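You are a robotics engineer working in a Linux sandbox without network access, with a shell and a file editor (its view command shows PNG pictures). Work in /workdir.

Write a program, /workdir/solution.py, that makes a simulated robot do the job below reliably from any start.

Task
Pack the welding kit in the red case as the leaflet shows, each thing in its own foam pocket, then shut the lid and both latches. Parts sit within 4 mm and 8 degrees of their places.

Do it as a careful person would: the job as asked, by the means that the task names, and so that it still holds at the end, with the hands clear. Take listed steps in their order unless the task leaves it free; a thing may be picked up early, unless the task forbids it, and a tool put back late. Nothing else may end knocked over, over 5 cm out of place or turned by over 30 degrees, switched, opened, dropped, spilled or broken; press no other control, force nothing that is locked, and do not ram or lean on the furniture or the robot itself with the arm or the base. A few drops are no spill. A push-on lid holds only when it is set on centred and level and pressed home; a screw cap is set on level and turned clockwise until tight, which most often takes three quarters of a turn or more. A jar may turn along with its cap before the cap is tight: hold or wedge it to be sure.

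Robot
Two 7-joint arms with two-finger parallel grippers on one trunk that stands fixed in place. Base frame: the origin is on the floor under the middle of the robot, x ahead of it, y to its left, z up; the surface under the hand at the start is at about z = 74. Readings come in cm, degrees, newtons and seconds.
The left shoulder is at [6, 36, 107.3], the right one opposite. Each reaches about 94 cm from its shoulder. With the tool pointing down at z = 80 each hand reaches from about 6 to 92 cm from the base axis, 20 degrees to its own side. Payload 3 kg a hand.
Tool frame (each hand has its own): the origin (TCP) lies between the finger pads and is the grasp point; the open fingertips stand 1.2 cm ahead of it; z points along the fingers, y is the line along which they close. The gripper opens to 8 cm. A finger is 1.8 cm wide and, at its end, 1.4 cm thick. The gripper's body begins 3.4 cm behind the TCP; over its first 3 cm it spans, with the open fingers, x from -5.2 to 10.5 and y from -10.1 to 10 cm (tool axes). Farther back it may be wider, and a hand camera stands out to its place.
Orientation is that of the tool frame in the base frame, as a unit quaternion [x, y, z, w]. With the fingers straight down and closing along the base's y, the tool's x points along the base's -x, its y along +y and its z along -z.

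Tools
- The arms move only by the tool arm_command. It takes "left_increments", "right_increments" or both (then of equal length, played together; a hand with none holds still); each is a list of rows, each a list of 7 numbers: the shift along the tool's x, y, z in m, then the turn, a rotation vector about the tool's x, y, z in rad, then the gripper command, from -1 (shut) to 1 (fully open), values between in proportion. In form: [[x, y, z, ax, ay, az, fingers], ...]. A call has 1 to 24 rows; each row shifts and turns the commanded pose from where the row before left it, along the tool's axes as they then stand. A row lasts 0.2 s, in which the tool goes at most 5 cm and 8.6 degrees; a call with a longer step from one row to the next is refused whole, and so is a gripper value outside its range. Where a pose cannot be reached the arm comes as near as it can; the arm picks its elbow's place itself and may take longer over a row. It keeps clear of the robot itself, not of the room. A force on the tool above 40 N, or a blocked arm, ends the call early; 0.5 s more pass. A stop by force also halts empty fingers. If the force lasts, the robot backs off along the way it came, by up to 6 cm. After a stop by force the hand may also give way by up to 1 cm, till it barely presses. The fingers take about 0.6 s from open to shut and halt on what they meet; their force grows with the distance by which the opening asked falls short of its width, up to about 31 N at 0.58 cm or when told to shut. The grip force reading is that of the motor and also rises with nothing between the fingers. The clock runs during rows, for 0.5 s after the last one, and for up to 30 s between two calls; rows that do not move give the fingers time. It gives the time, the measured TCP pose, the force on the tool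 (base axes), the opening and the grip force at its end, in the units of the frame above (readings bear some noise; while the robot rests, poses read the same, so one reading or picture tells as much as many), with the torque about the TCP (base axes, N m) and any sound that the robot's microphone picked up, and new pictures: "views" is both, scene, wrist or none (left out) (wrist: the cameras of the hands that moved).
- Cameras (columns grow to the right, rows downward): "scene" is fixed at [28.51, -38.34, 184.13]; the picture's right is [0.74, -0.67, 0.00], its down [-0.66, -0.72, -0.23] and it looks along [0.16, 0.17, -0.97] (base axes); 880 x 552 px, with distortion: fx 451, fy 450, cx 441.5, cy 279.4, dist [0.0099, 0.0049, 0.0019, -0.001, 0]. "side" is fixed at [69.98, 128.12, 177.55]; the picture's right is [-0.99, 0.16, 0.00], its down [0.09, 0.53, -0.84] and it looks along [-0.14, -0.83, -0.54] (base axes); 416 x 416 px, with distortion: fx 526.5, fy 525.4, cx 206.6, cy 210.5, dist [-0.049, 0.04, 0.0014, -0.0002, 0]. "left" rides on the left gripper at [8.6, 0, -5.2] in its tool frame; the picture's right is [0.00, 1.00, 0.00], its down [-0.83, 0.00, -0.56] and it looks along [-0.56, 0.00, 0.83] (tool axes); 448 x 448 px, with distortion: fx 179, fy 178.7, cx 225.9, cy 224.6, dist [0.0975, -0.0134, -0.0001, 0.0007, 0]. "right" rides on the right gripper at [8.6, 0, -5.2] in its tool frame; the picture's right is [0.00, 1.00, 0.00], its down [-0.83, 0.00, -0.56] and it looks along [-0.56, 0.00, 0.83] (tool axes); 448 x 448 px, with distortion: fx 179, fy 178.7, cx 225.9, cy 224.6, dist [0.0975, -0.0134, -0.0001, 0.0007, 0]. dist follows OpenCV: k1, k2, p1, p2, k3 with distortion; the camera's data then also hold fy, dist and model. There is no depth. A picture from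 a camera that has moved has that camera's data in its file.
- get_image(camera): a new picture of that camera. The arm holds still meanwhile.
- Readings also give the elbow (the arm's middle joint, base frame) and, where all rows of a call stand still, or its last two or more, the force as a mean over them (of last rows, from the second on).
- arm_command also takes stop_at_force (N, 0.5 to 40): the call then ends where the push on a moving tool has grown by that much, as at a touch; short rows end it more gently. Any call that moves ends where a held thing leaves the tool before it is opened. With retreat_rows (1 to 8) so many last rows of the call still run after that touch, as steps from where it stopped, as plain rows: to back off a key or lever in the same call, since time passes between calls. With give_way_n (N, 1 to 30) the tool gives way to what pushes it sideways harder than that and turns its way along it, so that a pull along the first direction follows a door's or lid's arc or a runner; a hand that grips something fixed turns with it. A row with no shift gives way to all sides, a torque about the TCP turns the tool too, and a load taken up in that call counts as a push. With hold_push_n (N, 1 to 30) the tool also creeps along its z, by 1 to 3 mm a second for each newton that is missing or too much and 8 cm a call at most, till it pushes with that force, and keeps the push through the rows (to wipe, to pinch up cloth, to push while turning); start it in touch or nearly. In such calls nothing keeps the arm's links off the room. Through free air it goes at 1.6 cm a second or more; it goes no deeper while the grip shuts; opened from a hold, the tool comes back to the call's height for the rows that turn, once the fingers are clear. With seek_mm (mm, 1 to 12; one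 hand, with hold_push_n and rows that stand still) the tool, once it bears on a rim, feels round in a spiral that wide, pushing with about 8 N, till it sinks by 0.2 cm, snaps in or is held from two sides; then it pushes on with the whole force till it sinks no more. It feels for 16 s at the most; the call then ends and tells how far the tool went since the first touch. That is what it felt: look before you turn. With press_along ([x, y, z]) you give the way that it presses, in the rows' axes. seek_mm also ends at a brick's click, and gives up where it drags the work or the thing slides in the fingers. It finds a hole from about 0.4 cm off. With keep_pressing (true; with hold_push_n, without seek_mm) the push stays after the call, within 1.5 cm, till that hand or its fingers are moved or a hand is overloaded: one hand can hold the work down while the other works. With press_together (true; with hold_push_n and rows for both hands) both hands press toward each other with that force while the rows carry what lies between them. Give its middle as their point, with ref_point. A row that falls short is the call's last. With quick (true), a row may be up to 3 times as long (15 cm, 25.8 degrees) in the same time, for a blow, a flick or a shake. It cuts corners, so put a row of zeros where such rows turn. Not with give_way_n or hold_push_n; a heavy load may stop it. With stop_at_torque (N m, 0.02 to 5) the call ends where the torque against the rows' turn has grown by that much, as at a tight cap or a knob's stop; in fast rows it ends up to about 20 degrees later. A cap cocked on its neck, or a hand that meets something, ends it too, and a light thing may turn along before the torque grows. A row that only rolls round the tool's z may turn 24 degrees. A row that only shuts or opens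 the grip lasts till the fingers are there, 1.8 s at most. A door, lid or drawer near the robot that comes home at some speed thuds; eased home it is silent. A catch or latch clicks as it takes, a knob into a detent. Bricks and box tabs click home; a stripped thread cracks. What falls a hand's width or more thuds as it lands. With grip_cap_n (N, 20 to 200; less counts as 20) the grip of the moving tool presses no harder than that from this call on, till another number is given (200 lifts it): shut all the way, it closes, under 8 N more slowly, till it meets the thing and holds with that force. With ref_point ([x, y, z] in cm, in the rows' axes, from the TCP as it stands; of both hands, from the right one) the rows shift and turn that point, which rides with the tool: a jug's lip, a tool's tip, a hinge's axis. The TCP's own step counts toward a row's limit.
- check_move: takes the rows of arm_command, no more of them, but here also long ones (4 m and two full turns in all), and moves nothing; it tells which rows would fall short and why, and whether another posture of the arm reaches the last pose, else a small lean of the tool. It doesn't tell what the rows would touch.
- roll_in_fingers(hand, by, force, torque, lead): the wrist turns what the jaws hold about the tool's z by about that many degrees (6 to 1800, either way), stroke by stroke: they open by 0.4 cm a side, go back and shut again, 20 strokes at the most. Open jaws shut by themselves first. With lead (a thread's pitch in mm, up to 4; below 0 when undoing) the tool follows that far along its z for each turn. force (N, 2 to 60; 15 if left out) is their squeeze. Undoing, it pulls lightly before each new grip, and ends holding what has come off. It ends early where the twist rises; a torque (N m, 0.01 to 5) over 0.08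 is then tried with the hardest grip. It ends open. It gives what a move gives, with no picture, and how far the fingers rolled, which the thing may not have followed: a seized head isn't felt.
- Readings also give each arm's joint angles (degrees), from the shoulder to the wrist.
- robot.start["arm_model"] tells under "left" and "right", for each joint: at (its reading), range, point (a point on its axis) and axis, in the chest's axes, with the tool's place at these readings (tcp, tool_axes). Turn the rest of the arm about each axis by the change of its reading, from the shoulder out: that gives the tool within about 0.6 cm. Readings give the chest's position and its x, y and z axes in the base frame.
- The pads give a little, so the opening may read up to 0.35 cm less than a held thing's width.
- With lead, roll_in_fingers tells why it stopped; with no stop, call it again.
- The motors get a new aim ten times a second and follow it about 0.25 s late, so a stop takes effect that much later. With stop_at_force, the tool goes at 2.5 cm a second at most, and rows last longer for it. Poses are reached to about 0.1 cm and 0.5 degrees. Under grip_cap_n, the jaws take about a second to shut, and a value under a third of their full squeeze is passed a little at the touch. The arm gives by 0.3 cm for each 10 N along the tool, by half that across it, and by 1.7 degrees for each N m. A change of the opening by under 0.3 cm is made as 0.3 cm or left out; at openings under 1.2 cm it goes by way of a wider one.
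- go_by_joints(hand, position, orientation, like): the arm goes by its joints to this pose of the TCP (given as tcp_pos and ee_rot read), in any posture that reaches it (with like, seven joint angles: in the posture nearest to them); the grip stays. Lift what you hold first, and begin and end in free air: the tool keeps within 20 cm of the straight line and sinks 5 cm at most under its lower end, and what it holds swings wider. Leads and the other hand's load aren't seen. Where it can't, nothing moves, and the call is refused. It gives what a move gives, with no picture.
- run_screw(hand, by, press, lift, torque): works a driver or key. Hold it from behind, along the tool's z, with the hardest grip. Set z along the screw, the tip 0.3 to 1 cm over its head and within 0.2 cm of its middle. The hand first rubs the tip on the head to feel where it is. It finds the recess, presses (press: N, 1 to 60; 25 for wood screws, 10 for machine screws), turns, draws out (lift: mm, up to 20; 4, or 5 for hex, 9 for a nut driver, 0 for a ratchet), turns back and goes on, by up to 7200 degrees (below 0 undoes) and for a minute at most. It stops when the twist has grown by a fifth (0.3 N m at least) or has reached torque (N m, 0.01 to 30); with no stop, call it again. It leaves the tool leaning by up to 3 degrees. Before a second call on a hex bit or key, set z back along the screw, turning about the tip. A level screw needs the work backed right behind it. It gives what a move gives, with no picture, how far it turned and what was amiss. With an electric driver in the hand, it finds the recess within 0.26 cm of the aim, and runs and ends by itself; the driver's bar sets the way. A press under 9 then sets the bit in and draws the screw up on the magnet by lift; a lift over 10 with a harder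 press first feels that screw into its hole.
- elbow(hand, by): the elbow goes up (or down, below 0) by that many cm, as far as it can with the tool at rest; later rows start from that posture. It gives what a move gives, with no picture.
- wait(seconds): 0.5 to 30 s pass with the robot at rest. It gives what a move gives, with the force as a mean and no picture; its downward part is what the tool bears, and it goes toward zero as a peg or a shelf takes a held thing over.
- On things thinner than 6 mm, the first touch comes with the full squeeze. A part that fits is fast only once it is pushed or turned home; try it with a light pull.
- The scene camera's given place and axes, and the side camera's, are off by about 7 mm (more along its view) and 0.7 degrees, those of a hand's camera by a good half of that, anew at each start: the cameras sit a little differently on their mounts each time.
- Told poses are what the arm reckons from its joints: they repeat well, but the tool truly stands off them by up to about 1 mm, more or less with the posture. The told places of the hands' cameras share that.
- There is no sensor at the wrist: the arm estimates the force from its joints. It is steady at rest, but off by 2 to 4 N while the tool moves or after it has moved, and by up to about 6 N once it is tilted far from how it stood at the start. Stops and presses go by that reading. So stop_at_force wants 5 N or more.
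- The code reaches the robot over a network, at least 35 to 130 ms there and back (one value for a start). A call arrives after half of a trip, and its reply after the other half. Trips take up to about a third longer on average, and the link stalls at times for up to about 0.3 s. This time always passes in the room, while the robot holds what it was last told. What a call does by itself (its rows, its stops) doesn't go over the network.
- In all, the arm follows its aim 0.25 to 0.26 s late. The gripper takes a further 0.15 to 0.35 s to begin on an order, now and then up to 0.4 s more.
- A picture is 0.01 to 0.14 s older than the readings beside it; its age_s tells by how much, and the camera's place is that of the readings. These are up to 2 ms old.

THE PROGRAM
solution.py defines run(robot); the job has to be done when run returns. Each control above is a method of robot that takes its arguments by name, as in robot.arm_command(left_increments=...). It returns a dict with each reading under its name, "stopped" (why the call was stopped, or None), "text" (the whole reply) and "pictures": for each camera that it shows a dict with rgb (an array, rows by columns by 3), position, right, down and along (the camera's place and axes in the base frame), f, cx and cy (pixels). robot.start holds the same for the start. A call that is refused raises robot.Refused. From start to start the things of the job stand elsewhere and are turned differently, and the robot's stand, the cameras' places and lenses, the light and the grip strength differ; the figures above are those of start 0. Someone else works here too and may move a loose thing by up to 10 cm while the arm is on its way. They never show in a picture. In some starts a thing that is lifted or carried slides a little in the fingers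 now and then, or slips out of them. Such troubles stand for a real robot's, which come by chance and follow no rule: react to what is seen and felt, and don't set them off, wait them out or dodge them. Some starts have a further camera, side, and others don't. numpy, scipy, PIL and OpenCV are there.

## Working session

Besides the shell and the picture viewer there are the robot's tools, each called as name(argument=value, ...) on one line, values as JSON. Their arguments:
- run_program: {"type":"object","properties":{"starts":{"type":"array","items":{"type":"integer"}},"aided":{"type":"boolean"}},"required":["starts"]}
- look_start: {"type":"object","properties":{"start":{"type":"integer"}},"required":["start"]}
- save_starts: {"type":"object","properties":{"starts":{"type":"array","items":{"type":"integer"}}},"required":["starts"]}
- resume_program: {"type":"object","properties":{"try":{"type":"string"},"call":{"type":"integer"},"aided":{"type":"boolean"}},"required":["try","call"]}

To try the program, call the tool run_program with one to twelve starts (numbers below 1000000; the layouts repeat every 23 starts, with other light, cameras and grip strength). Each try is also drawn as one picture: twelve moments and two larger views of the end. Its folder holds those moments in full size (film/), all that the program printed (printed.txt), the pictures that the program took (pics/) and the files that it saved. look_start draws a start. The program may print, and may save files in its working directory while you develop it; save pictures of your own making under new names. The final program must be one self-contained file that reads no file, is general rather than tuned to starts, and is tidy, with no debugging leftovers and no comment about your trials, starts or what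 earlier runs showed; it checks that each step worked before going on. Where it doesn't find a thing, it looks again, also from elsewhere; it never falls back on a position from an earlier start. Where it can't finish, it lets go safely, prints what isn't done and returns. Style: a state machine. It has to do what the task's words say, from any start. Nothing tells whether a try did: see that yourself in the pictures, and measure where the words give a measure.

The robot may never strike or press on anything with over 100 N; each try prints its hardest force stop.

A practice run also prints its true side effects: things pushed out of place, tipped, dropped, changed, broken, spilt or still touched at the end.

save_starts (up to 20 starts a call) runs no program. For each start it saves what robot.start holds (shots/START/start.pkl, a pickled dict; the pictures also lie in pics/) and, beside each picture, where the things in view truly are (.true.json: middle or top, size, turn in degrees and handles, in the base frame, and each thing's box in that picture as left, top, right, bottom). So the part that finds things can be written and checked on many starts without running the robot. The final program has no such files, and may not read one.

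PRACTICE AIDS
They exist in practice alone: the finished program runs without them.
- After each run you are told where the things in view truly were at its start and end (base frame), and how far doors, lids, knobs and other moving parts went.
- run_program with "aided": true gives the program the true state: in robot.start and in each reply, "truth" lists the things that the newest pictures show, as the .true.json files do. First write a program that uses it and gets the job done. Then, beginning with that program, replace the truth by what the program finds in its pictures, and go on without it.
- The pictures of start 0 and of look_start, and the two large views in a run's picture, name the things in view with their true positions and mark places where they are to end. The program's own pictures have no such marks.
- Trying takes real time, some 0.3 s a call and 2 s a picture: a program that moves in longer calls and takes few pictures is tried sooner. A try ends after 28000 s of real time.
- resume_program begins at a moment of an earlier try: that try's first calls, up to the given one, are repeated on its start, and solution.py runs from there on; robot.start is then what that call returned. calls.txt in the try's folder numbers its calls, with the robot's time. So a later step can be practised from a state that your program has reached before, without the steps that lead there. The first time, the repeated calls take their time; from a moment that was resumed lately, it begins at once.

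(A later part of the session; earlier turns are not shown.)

```bash
cd /workdir && ls && wc -l src/*.py dev/*.py
```

```text
build.sh
debug.txt
dev
pics
runs
shots
solution.py
src
start0
tmp
   242 src/a_geometry.py
   239 src/b_models.py
   246 src/c_vision.py
   218 src/d_arm.py
   143 src/e_scene.py
   498 src/f_plan.py
   524 src/g_job.py
    61 dev/debug.py
    16 dev/e1.py
    42 dev/e2.py
    20 dev/e3.py
    17 dev/e4.py
    19 dev/e5.py
   128 dev/j1.py
    31 dev/j2.py
    51 dev/k1.py
    26 dev/k2.py
    36 dev/k3.py
    12 dev/k4.py
    22 dev/k5.py
    28 dev/k6.py
    26 dev/k7.py
    40 dev/xlib.py
  2685 total
```

```bash
cd /workdir && cat src/a_geometry.py src/b_models.py
```

```text
"""Packs the pipe welding kit into its case, shuts the lid and closes both latches.

Lengths are in cm and angles in degrees. A frame is a 4 x 4 matrix. The case's frame lies in
the middle of the foam's top, with x toward the hinge and z up. A part's frame lies under its
middle as it stands in its pocket.
"""
import itertools
from collections import Counter
from dataclasses import dataclass, replace
from enum import Enum, auto
from functools import lru_cache

import cv2
import numpy as np
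from scipy import ndimage
from scipy.sparse.csgraph import dijkstra
from scipy.spatial.distance import cdist
from scipy.spatial.transform import Rotation


# ---------------------------------------------------------------------------- geometry

def frame(at=(0, 0, 0), turn=(0, 0, 0)):
    """The frame at a point, turned by a rotation vector."""
    result = np.eye(4)
    result[:3, :3] = cv2.Rodrigues(np.radians(np.asarray(turn, float)))[0]
    result[:3, 3] = at
    return result


def shift(x=0.0, y=0.0, z=0.0):
    return frame((x, y, z))


def spin(x=0.0, y=0.0, z=0.0):
    return frame(turn=(x, y, z))


def inverse(pose):
    return np.linalg.inv(pose)


def carry(pose, points):
    return np.asarray(points, float) @ pose[:3, :3].T + pose[:3, 3]


def unit(vectors):
    return vectors / np.maximum(np.linalg.norm(vectors, axis=-1, keepdims=True), 1e-9)


def turn_of(pose):
    return Rotation.from_matrix(pose[:3, :3]).as_rotvec(degrees=True)


def heading(pose):
    return np.degrees(np.arctan2(pose[1, 0], pose[0, 0]))


def level(pose, height):
    """The frame set upright at a height."""
    return frame((*pose[:2, 3], height), (0, 0, heading(pose)))


def slant(pose):
    """The angle between a frame's z and the vertical, up or down."""
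    return np.degrees(np.arccos(min(1.0, abs(pose[2, 2]))))


def apart(a, b):
    """The distance and the angle between two frames."""
    return np.linalg.norm(a[:3, 3] - b[:3, 3]), np.linalg.norm(turn_of(inverse(a) @ b))


def nearest(poses, pose):
    """The number of the frame that lies nearest to a given one."""
    return int(np.argmin([apart(other, pose)[0] for other in poses]))


def turned(pose, turn):
    """The frame turned about its own origin by a rotation vector in the outer axes."""
    return frame(pose[:3, 3], turn) @ shift(*-pose[:3, 3]) @ pose


def turn_between(a, b):
    """The shortest rotation vector that takes the direction a to b."""
    axis = np.cross(a, b)
    return unit(axis) * np.degrees(np.arctan2(np.linalg.norm(axis), np.dot(a, b)))


def tool(at, yaw=0.0, lean=(0, 0, 0)):
    """A tool pose with the fingers down. At yaw 0 its camera is on the robot's side."""
    return frame(at, lean) @ spin(z=yaw) @ spin(y=180)


def circle(count):
    angles = np.arange(count) * 2 * np.pi / count
    return np.c_[np.cos(angles), np.sin(angles), np.zeros(count)]


def spread(low, high, step):
    """The middles of equal stretches, none longer than step, from low to high."""
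    count = max(1, int(np.ceil((high - low) / step)))
    return low + (np.arange(count) + 0.5) * (high - low) / count


@dataclass
class Solid:
    """A box, or a cylinder about its frame's z."""
    pose: np.ndarray
    half: np.ndarray
    round: bool = False
    colour: str = ""

    def moved(self, pose):
        return replace(self, pose=pose @ self.pose)

    def local(self, points):
        return (points - self.pose[:3, 3]) @ self.pose[:3, :3]

    def distance(self, points):
        local = np.abs(self.local(points))
        x, y, z = local[..., 0], local[..., 1], local[..., 2] - self.half[2]
        x, y = (np.hypot(x, y) - self.half[0], -np.inf) if self.round else (x - self.half[0], y - self.half[1])
        return (np.sqrt(np.maximum(x, 0) ** 2 + np.maximum(y, 0) ** 2 + np.maximum(z, 0) ** 2)
                + np.minimum(np.maximum(np.maximum(x, y), z), 0))

    def met(self, eye, points, grow=0.0):
        """Where each ray enters, as a share of the way from eye to its point, else infinity."""
        start = self.local(eye)
        way = self.local(points) - start + 1e-9
        half = np.maximum(self.half + grow, 1e-3)
        a, b = (-half - start) / way, (half - start) / way
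        enter, leave = np.minimum(a, b).max(-1), np.maximum(a, b).min(-1)
        if self.round:
            square = way[..., 0] ** 2 + way[..., 1] ** 2
            middle = -(way[..., :2] @ start[:2]) / square
            depth = middle ** 2 - (start[:2] @ start[:2] - half[0] ** 2) / square
            reach = np.sqrt(np.maximum(depth, 0))
            enter, leave = np.maximum(enter, middle - reach), np.minimum(leave, middle + reach)
        return np.where((enter < leave) & (leave > 0), enter, np.inf)

    def shell(self, step):
        """Points all over the surface."""
        lines = [np.linspace(-h, h, int(np.ceil(2 * h / step)) + 1) for h in self.half]
        if self.round:
            ring = circle(max(8, int(2 * np.pi * self.half[0] / step))) * self.half[0]
            points = np.vstack([ring + (0, 0, z) for z in lines[2]])
        else:
            points = np.stack(np.meshgrid(*lines), -1).reshape(-1, 3)
            points = points[np.isclose(np.abs(points), self.half).any(1)]
        return carry(self.pose, points)

    def outline(self, eye, step):
        """Points on the outline as seen from eye: their places, tangents and outward ways."""
        eye, half, axes, found = self.local(eye), self.half, np.eye(3), []
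        if self.round:
            ring = circle(max(12, int(2 * np.pi * half[0] / step)))
            side_seen = ring @ eye > half[0]
            for sign in (-1, 1):
                rim = ring[side_seen != (sign * eye[2] > half[2])]
                found.append((rim * half[0] + sign * half[2] * axes[2], np.cross(axes[2], rim),
                              rim + sign * axes[2]))
            off = np.hypot(eye[0], eye[1])
            for sign in (-1, 1) if off > half[0] else ():
                angle = np.arctan2(eye[1], eye[0]) + sign * np.arccos(half[0] / off)
                out = np.array([np.cos(angle), np.sin(angle), 0])
                points = out * half[0] + spread(-half[2], half[2], step)[:, None] * axes[2]
                found.append((points, points * 0 + axes[2], points * 0 + out))
        else:
            for k, a, b in itertools.product(range(3), (-1, 1), (-1, 1)):
                i, j = (k + 1) % 3, (k + 2) % 3
                if (a * eye[i] > half[i]) != (b * eye[j] > half[j]):
                    out = a * axes[i] + b * axes[j]
                    points = out * half + spread(-half[k], half[k], step)[:, None] * axes[k]
                    found.append((points, points * 0 + axes[k], points * 0 + out))
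        points, along, out = (np.vstack(column) for column in zip(*found or [np.zeros((3, 0, 3))]))
        return carry(self.pose, points), along @ self.pose[:3, :3].T, out @ self.pose[:3, :3].T


def box(x0, x1, y0, y1, z0, z1, colour=""):
    low, high = np.array([x0, y0, z0], float), np.array([x1, y1, z1], float)
    return Solid(frame((low + high) / 2), np.abs(high - low) / 2, False, colour)


def rod(start, end, radius, colour=""):
    start, end = np.asarray(start, float), np.asarray(end, float)
    half = np.array([radius, radius, np.linalg.norm(end - start) / 2])
    return Solid(frame((start + end) / 2, turn_between((0, 0, 1), end - start)), half, True, colour)


def disc(radius, z0, z1, colour="", x=0.0, y=0.0):
    return rod((x, y, z0), (x, y, z1), radius, colour)


def moved(pose, solids):
    return [solid.moved(pose) for solid in solids]


def distance(solids, points):
    """How far each point is from the nearest of the solids."""
    return np.min([solid.distance(points) for solid in solids], axis=0)


def cloud(solids, step):
    return np.vstack([solid.shell(step) for solid in solids])


class Skin:
    """The points of a surface, gathered in patches so that far ones are ruled out quickly."""

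    def __init__(self, points, cell):
        patch = np.unique(np.floor(points / cell), axis=0, return_inverse=True)[1].ravel()
        sizes = np.bincount(patch)
        self.points = np.array([np.resize(points[patch == k], (sizes.max(), 3)) for k in range(len(sizes))])
        self.middles = (self.points.min(1) + self.points.max(1)) / 2
        self.radii = np.linalg.norm(self.points - self.middles[:, None], axis=-1).max(1)
        self.middle = (points.min(0) + points.max(0)) / 2
        self.radius = np.linalg.norm(points - self.middle, axis=1).max()

    def clearance(self, solids, poses, enough):
        """For each pose, how far the surface stays from the solids, up to enough."""
        least = np.full(len(poses), float(enough))
        turns, places = poses[:, :3, :3].transpose(0, 2, 1), poses[:, None, :3, 3]
        middle, middles = self.middle @ turns + places[:, 0], self.middles @ turns + places
        centres, sizes = np.array([(solid.pose[:3, 3], solid.half) for solid in solids]).transpose(1, 0, 2)
        gaps = cdist(centres, middle).min(1, initial=np.inf) - np.linalg.norm(sizes, axis=1) - self.radius
        for solid in itertools.compress(solids, gaps < enough):
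            near = np.flatnonzero((solid.distance(middle) - self.radius < least) & (least > -0.5))
            rows, patches = np.nonzero(solid.distance(middles[near]) - self.radii < least[near, None])
            if len(rows):
                points = self.points[patches] @ turns[near[rows]] + places[near[rows]]
                np.minimum.at(least, near[rows], solid.distance(points).min(1))
        return least


def hidden(solids, eye, points, grow=0.0, share=1.0):
    """Which of the points the solids hide from the eye."""
    result = np.zeros(points.shape[:-1], bool)
    for solid in solids:
        result |= solid.met(eye, points, grow) < share
    return result


# ---------------------------------------------------------------------------- the hand

FINGERTIP = 1.2
FULL_OPENING = 8.0
CAMERA_AT = np.array([8.6, 0.0, -5.2])
CAMERA_SLANT = 34.0
PALM = [box(-2.1, 2.1, -10.1, 10.1, -10, -3.4), box(-3.1, 3.1, -5, 5, -10, -6.5), box(-5.2, -2, -1.5, 1.5, -8, -4.1)]
CAMERA_BODY = [box(-1.3, 1.3, -1.6, 1.6, -1.9, 0).moved(frame(CAMERA_AT, (0, -CAMERA_SLANT, 0))),
               rod((8, 0, -7), (2.5, 0, -9.5), 0.6)]
WRIST = [disc(4.7, -27, -10), box(-3.4, 3.4, -9.5, 0, -14.9, -10.3), box(-1.2, 1.2, 0, 10.2, -12.7, -10)]
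FINGER = [box(-0.9, 0.9, 0, 1.4, -0.6, FINGERTIP), box(-1, 1, 0, 1.8, -2.15, -0.6), box(-1.05, 1.05, 0, 2.7, -3.4, -2.15),
          box(-0.95, 0.95, -0.7, 0, -2.6, 0).moved(frame((0, 1.4, 0.1), (30, 0, 0)))]


def fingers(opening):
    return moved(shift(y=opening / 2), FINGER) + moved(spin(z=180) @ shift(y=opening / 2), FINGER)


# ---------------------------------------------------------------------------- the case and the bench

BENCH_HEIGHT = 74.0
FOAM_HEIGHT = 2.18
FOAM_TOP = BENCH_HEIGHT + FOAM_HEIGHT
RIM = 1.0
HINGE = (12.0, 0.0, RIM)
LID_OPEN = 105.0
LATCHES = (-11.0, 11.0)


def walls(z0, z1):
    return [box(-11.7, -11.3, -19.2, 19.2, z0, z1), box(11.3, 11.7, -19.2, 19.2, z0, z1),
            box(-11.7, 11.7, -19.2, -18.8, z0, z1), box(-11.7, 11.7, 18.8, 19.2, z0, z1)]


FOAM = box(-11.3, 11.3, -18.8, 18.8, -FOAM_HEIGHT, 0)
SUNK_FOAM = box(-11.3, 11.3, -18.8, 18.8, -FOAM_HEIGHT, -0.15)
TRAY = walls(-FOAM_HEIGHT, RIM) + [box(-13.2, -11.7, -5.2, 5.2, -1.2, 0.2)]
LID = walls(RIM, 4.8) + [box(-11.7, 11.7, -19.2, 19.2, 4.4, 4.8)]
FLAP = box(-4.5, 1.1, -1.5, 1.5, -0.9, 0.3)

BENCH = box(-21.6, 47.6, -45.7, 150, -6, -FOAM_HEIGHT)
STAND = [box(26.2, 47.6, -25.5, 25.5, 16.2, 18), box(26.2, 47.6, -25.5, -23.7, -FOAM_HEIGHT, 18),
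         box(26.2, 47.6, 23.7, 25.5, -FOAM_HEIGHT, 18)]
LEAFLET = [box(0, 3, -22.5, 21, 0, 31).moved(shift(26.4, 0, 18.2) @ spin(y=31)), box(35, 47.6, -22.5, 21, 18, 31)]
FURNITURE = STAND + LEAFLET + [box(-60, 50, -56, -45.7, -20, 100), box(47.6, 58, -50, 150, -20, 100),
                     box(14, 47.6, 49, 66, -FOAM_HEIGHT, 5.5), box(13, 47.6, 64, 110, -FOAM_HEIGHT, 9),
                     box(24, 47.6, 60, 110, 9, 45)]


def lid_frame(angle):
    """How the lid is moved from shut when it stands open by an angle."""
    return frame(HINGE, (0, angle, 0)) @ inverse(frame(HINGE))


def flap_frame(latch, fold):
    """The hinge of a latch's flap on the shut lid, with the flap folded down by an angle."""
    return frame((-12.8, latch, 3.1), (0, -fold, 0))


def polygon_edges(corners, step=0.3):
    """Points along a clockwise polygon: their places, tangents and outward ways."""
    corners = np.c_[corners, np.zeros(len(corners))]
    points, along = [], []
    for a, b in zip(corners, np.roll(corners, -1, 0)):
        length = np.linalg.norm(b - a)
        if length > 0.8:
            points.append(a + spread(0.15, length - 0.15, step)[:, None] * unit(b - a))
            along.append(points[-1] * 0 + unit(b - a))
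    return np.vstack(points), np.vstack(along), np.cross((0, 0, 1), np.vstack(along))


def oblong_edges(x0, x1, y0, y1):
    return polygon_edges([(x1, y1), (x1, y0), (x0, y0), (x0, y1)])


def circle_edges(x, y, radius, z=0.0):
    ring = circle(max(12, int(radius * 20)))
    return ring * radius + (x, y, z), np.cross((0, 0, 1), ring), ring


def carry_edges(pose, edges):
    points, along, out, contrast = edges
    return carry(pose, points), along @ pose[:3, :3].T, out @ pose[:3, :3].T, contrast


def joined(edge_sets):
    return tuple(np.vstack(column) for column in zip(*edge_sets))


def painted(edges, colour):
    """Edges, with the contrast of the colour that lies inside them."""
    return (*edges, np.tile(CONTRASTS[colour], (len(edges[0]), 1)))


# ---------------------------------------------------------------------------- the kit

# How the colour just outside a thing differs from its own. The fourth figure takes a step of either sign.
CONTRASTS = {"dark": (0.33, 0.33, 0.33, 0), "hole": (0.33, 0.33, 0.33, 0), "white": (-0.33, -0.33, -0.33, 0),
             "metal": (0, 0, 0, 1), "blue": (0.6, 0.3, -0.9, 0), "yellow": (-0.3, -0.3, 0.6, 0),
             "orange": (-0.7, 0.25, 0.45, 0), "green": (0.45, -0.9, 0.45, 0), "wood": (-0.7, 0, 0.7, 0)}
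HUES = {"blue": (-136, 30), "yellow": (50, 14), "orange": (26, 13), "green": (143, 30), "wood": (36, 14)}


@dataclass
class Grip:
    """Where the fingertips take a part, and how wide it is there. At yaw 0 they close along its y.

    They may also close askew on a bar, which turns it into line, lean sideways on a round one,
    and take a thin one off their middle.
    """
    at: tuple
    width: float
    yaws: tuple = tuple(range(0, 360, 15))
    skews: tuple = ()
    leans: tuple = ()
    offsets: tuple = ()


SKEWS = (-58, -48, -35, -20, 20, 35, 48, 58)
LEANS = (-10, -5, 5, 10)


@dataclass(eq=False)
class Kind:
    """A sort of part, with its pockets (x, y, yaw). It looks the same after a turn by repeat.

    Pressed on at one of its tops, it can be drawn along the bench toward one of the headings in pulls.
    """
    name: str
    solids: list
    grips: list
    pockets: list
    depth: float = 1.6
    repeat: float = 0.0
    outlines: list = None
    focus: float = 1.3
    tops: tuple = ()
    pulls: tuple = ()

    def __post_init__(self):
        self.shell = cloud(self.solids, 0.6)
        self.skin = Skin(self.shell[self.shell[:, 2] > 0.3], 2.0)
        self.height = self.shell[:, 2].max()
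        self.colours = {solid.colour for solid in self.solids} - {""}
        self.colours -= {"hole", "metal"} if self.colours & {"dark", "green"} else set()
        self.radius = np.hypot(*self.shell[:, :2].T).max()
        self.outlines = self.outlines or [circle_edges(x, y, self.radius + 0.06) for x, y, _ in self.pockets]

    def edges(self, eye):
        """The edges that show from eye."""
        found = []
        for solid in self.solids:
            if solid.colour:
                edges = painted(solid.outline(eye, np.clip(self.radius / 8, 0.12, 0.5)), solid.colour)
                alike = [other for other in self.solids if other is not solid and other.colour == solid.colour]
                lost = hidden(alike, eye, edges[0], -0.01, np.inf) | hidden(self.solids, eye, edges[0], -0.03)
                found.append([column[~lost] for column in edges])
        return joined(found)


def mark(radius, z, colour, x=0.0, y=0.0):
    return disc(radius, z, z + 0.01, colour, x, y)


def cup(size, radius, height, bore, y):
    return Kind(f"{size} cup die", [disc(radius, 0, height, "dark"), mark(bore, height, "hole")],
                [Grip((0, 0, 1.9), 2 * radius)], [(-3.23, y, 0)])


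def nose(size, radius, shoulder, height, tip, y):
    return Kind(f"{size} nose die",
                [disc(radius, 0, shoulder, "dark"), disc(tip, shoulder, height, "dark"), mark(0.41, height, "hole")],
                [Grip((0, 0, shoulder + 0.3), 2 * tip)], [(-8.63, y, 0)])


WELDER = Kind(
    "welder",
    [box(-5.31, -0.6, -4.73, 5.01, 0.1, 4.15, "green"), rod((-0.6, 2.35, 2.15), (11.1, 2.35, 2.15), 1.69, "green"),
     box(-5.67, -4.5, -5.24, -0.06, 3.9, 4.2, "green"), box(-6.7, -4.5, -5.24, 0, 0, 3.7),
     box(-7.45, -5.31, 0.2, 4.7, 0.4, 3.8), box(-14.55, -7.45, 0.69, 4.19, 1.25, 2.97, "metal"),
     mark(0.36, 2.97, "hole", -12.95, 2.4), mark(0.36, 2.97, "hole", -10.36, 2.4),
     box(0.7, 13.2, -5, -1.6, 0, 2.8), box(11.1, 14.6, -2, 3.2, 1, 2.7), disc(1.35, 4.15, 5.9, "", -2.7, -0.15)],
    [Grip((-3.68, -1.3, 2.85), 6.16, (90, 270))], [(5.6, 3.48, -90)], 1.6, 360,
    [polygon_edges([(9.9, 18.22), (9.9, 11.07), (10.41, 11.07), (10.41, 8.95), (10.81, 8.95), (10.81, 3.9),
                    (9.92, 3.9), (9.92, -7.86), (8.86, -7.86), (8.86, -11.26), (3.51, -11.26), (3.51, -9.76),
                    (0.46, -9.76), (0.46, 2.91), (3.81, 2.91), (3.81, -7.78), (6.05, -7.78), (6.05, 3.9),
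                    (0.19, 3.9), (0.19, 10.33), (5.56, 10.33), (5.56, 11.07), (6.07, 11.07), (6.07, 18.22)])], 3.3)
CUPS = [cup("small", 1.58, 3.1, 1.1, 15.845), cup("medium", 1.88, 3.2, 1.35, 10.54),
        cup("large", 2.28, 3.42, 1.69, 4.433)]
NOSES = [nose("small", 1.58, 1.88, 3.48, 0.91, 15.84), nose("medium", 1.88, 2.0, 3.6, 1.18, 10.535),
         nose("large", 2.28, 2.05, 3.78, 1.53, 4.433)]
COUPLER = Kind("coupler", [disc(1.44, 0, 3.38), mark(1.44, 3.39, "white"), mark(0.98, 3.4, "hole")],
               [Grip((0, 0, 1.9), 2.88)], [(2.98, 16.055, 0), (2.98, 12.25, 0)], focus=3.3)
BOLT = Kind("bolt", [disc(0.3, 0, 2.5, "metal"), disc(0.65, 2.5, 3.3, "metal"), mark(0.33, 3.3, "hole")],
            [Grip((0, 0, 2.3), 1.3, offsets=(-0.6, 0.6))], [(2.185, y, 0) for y in (-12.785, -14.988, -17.19)],
            outlines=[circle_edges(2.185, y, 0.39) for y in (-12.785, -14.988, -17.19)], focus=3.3)
TAPE = Kind(
    "tape measure",
    [box(-2.45, 2.45, -2.45, 0.25, 0, 2.6, "yellow"), disc(2.2, 0, 2.6, "yellow", 0.25, 0.25),
     disc(1.3, 0, 2.6, "yellow", -1.15, 1.15), box(-2.45, 0.25, 0, 1.15, 0, 2.6, "yellow"),
     box(-1.15, 0.25, 0, 2.45, 0, 2.6, "yellow"), mark(1.46, 2.6, "dark")],
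    [Grip((0, -0.4, 1.7), 4.9, (90, 270), (-15, 15)), Grip((-0.4, 0, 1.7), 4.9, (0, 180), (-15, 15))],
    [(7.595, -14.99, -90)], 1.2, 360,
    [oblong_edges(5.01, 10.18, -17.58, -12.4)], tops=((0, 0, 2.6),), pulls=tuple(range(0, 360, 30)))
MARKER = Kind(
    "marker", [box(-0.75, 0.75, -5, 1.8, 1.02, 1.06, "white"), box(-0.31, 0.31, -5, 1.8, 1.06, 1.5, "white"),
               box(-0.7, 0.7, -5, 1.8, 0, 1.02), rod((0, 1.8, 0.75), (0, 5, 0.75), 0.77, "dark")],
    [Grip((0, y, 0.45), 1.5, (90, 270), SKEWS, LEANS) for y in (0, -1.5, 1.5, -2.8, 2.8, -4, 4)],
    [(-5.625, -0.965, -90)], 0.7, 360,
    [oblong_edges(-10.71, -0.54, -1.85, -0.08)],
    tops=tuple((0, y, 1.5) for y in (0, -2, 2.5, -4, 4)), pulls=(90, 270, 70, 110, 250, 290))
FOOT = Kind("stand foot", [box(-4, 4, -1, 1, 0, 2.2, "blue"), mark(0.4, 2.2, "white")],
            [Grip((x, 0, 1.6), 2.0, (0, 180), SKEWS) for x in (0, -1.5, 1.5, -2.8, 2.8)],
            [(-2.02, -8.27, 90), (-8.82, -8.27, 90)], 1.0, 180,
            [oblong_edges(-3.085, -0.96, -12.335, -4.21), oblong_edges(-9.88, -7.755, -12.335, -4.21)],
            tops=tuple((x, 0, 2.2) for x in (0, -2.5, 2.5)), pulls=(0, 180, -15, 15, 165, 195))
KEY = Kind(
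    "key", [box(-0.76, 0.76, -3.35, 3.35, 0.17, 1.41, "orange"), box(-0.61, 0.61, -3.35, 3.35, 0, 1.58, "orange"),
            box(-0.61, 0.61, -3.55, 3.55, 0.17, 1.41, "orange"), rod((0.8, 0, 0.8), (11.1, 0, 0.8), 0.31, "dark")],
    [Grip((0, y, 0.6), 1.6, (90, 270), SKEWS) for y in (-1.7, 1.7, -2.6, 2.6)]
    + [Grip((x, 0, 0.25), 0.6, (0, 180), SKEWS) for x in (2.6, 4.5)], [(-5.425, -16.275, 90)], 0.73, 360,
    [polygon_edges([(-1.74, -15.39), (-1.74, -17.16), (-9.09, -17.16), (-9.09, -15.39), (-5.88, -15.39),
                    (-5.88, -4.87), (-4.99, -4.87), (-4.99, -15.39)])],
    tops=tuple((0, y, 1.6) for y in (0, -2.5, 2.5)), pulls=(0, 45, 90, 270, 315))
KIT = [WELDER, *CUPS, *NOSES, COUPLER, BOLT, TAPE, MARKER, FOOT, KEY]  # In the order of the leaflet.
BLOCK = Kind("wooden block", [box(-4.6, 4.6, -1.35, 1.35, 0, 1.8, "wood")], [], [], repeat=180)


@dataclass(eq=False)
class Pocket:
    """A pocket in the foam: the frame of its part in the case's, and the edges of its mouth."""
    kind: Kind
    pose: np.ndarray
    edges: tuple


POCKETS = [Pocket(kind, frame((x, y, -kind.depth), (0, 0, yaw)), painted(outline, "dark"))
           for kind in KIT for (x, y, yaw), outline in zip(kind.pockets, kind.outlines)]
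```

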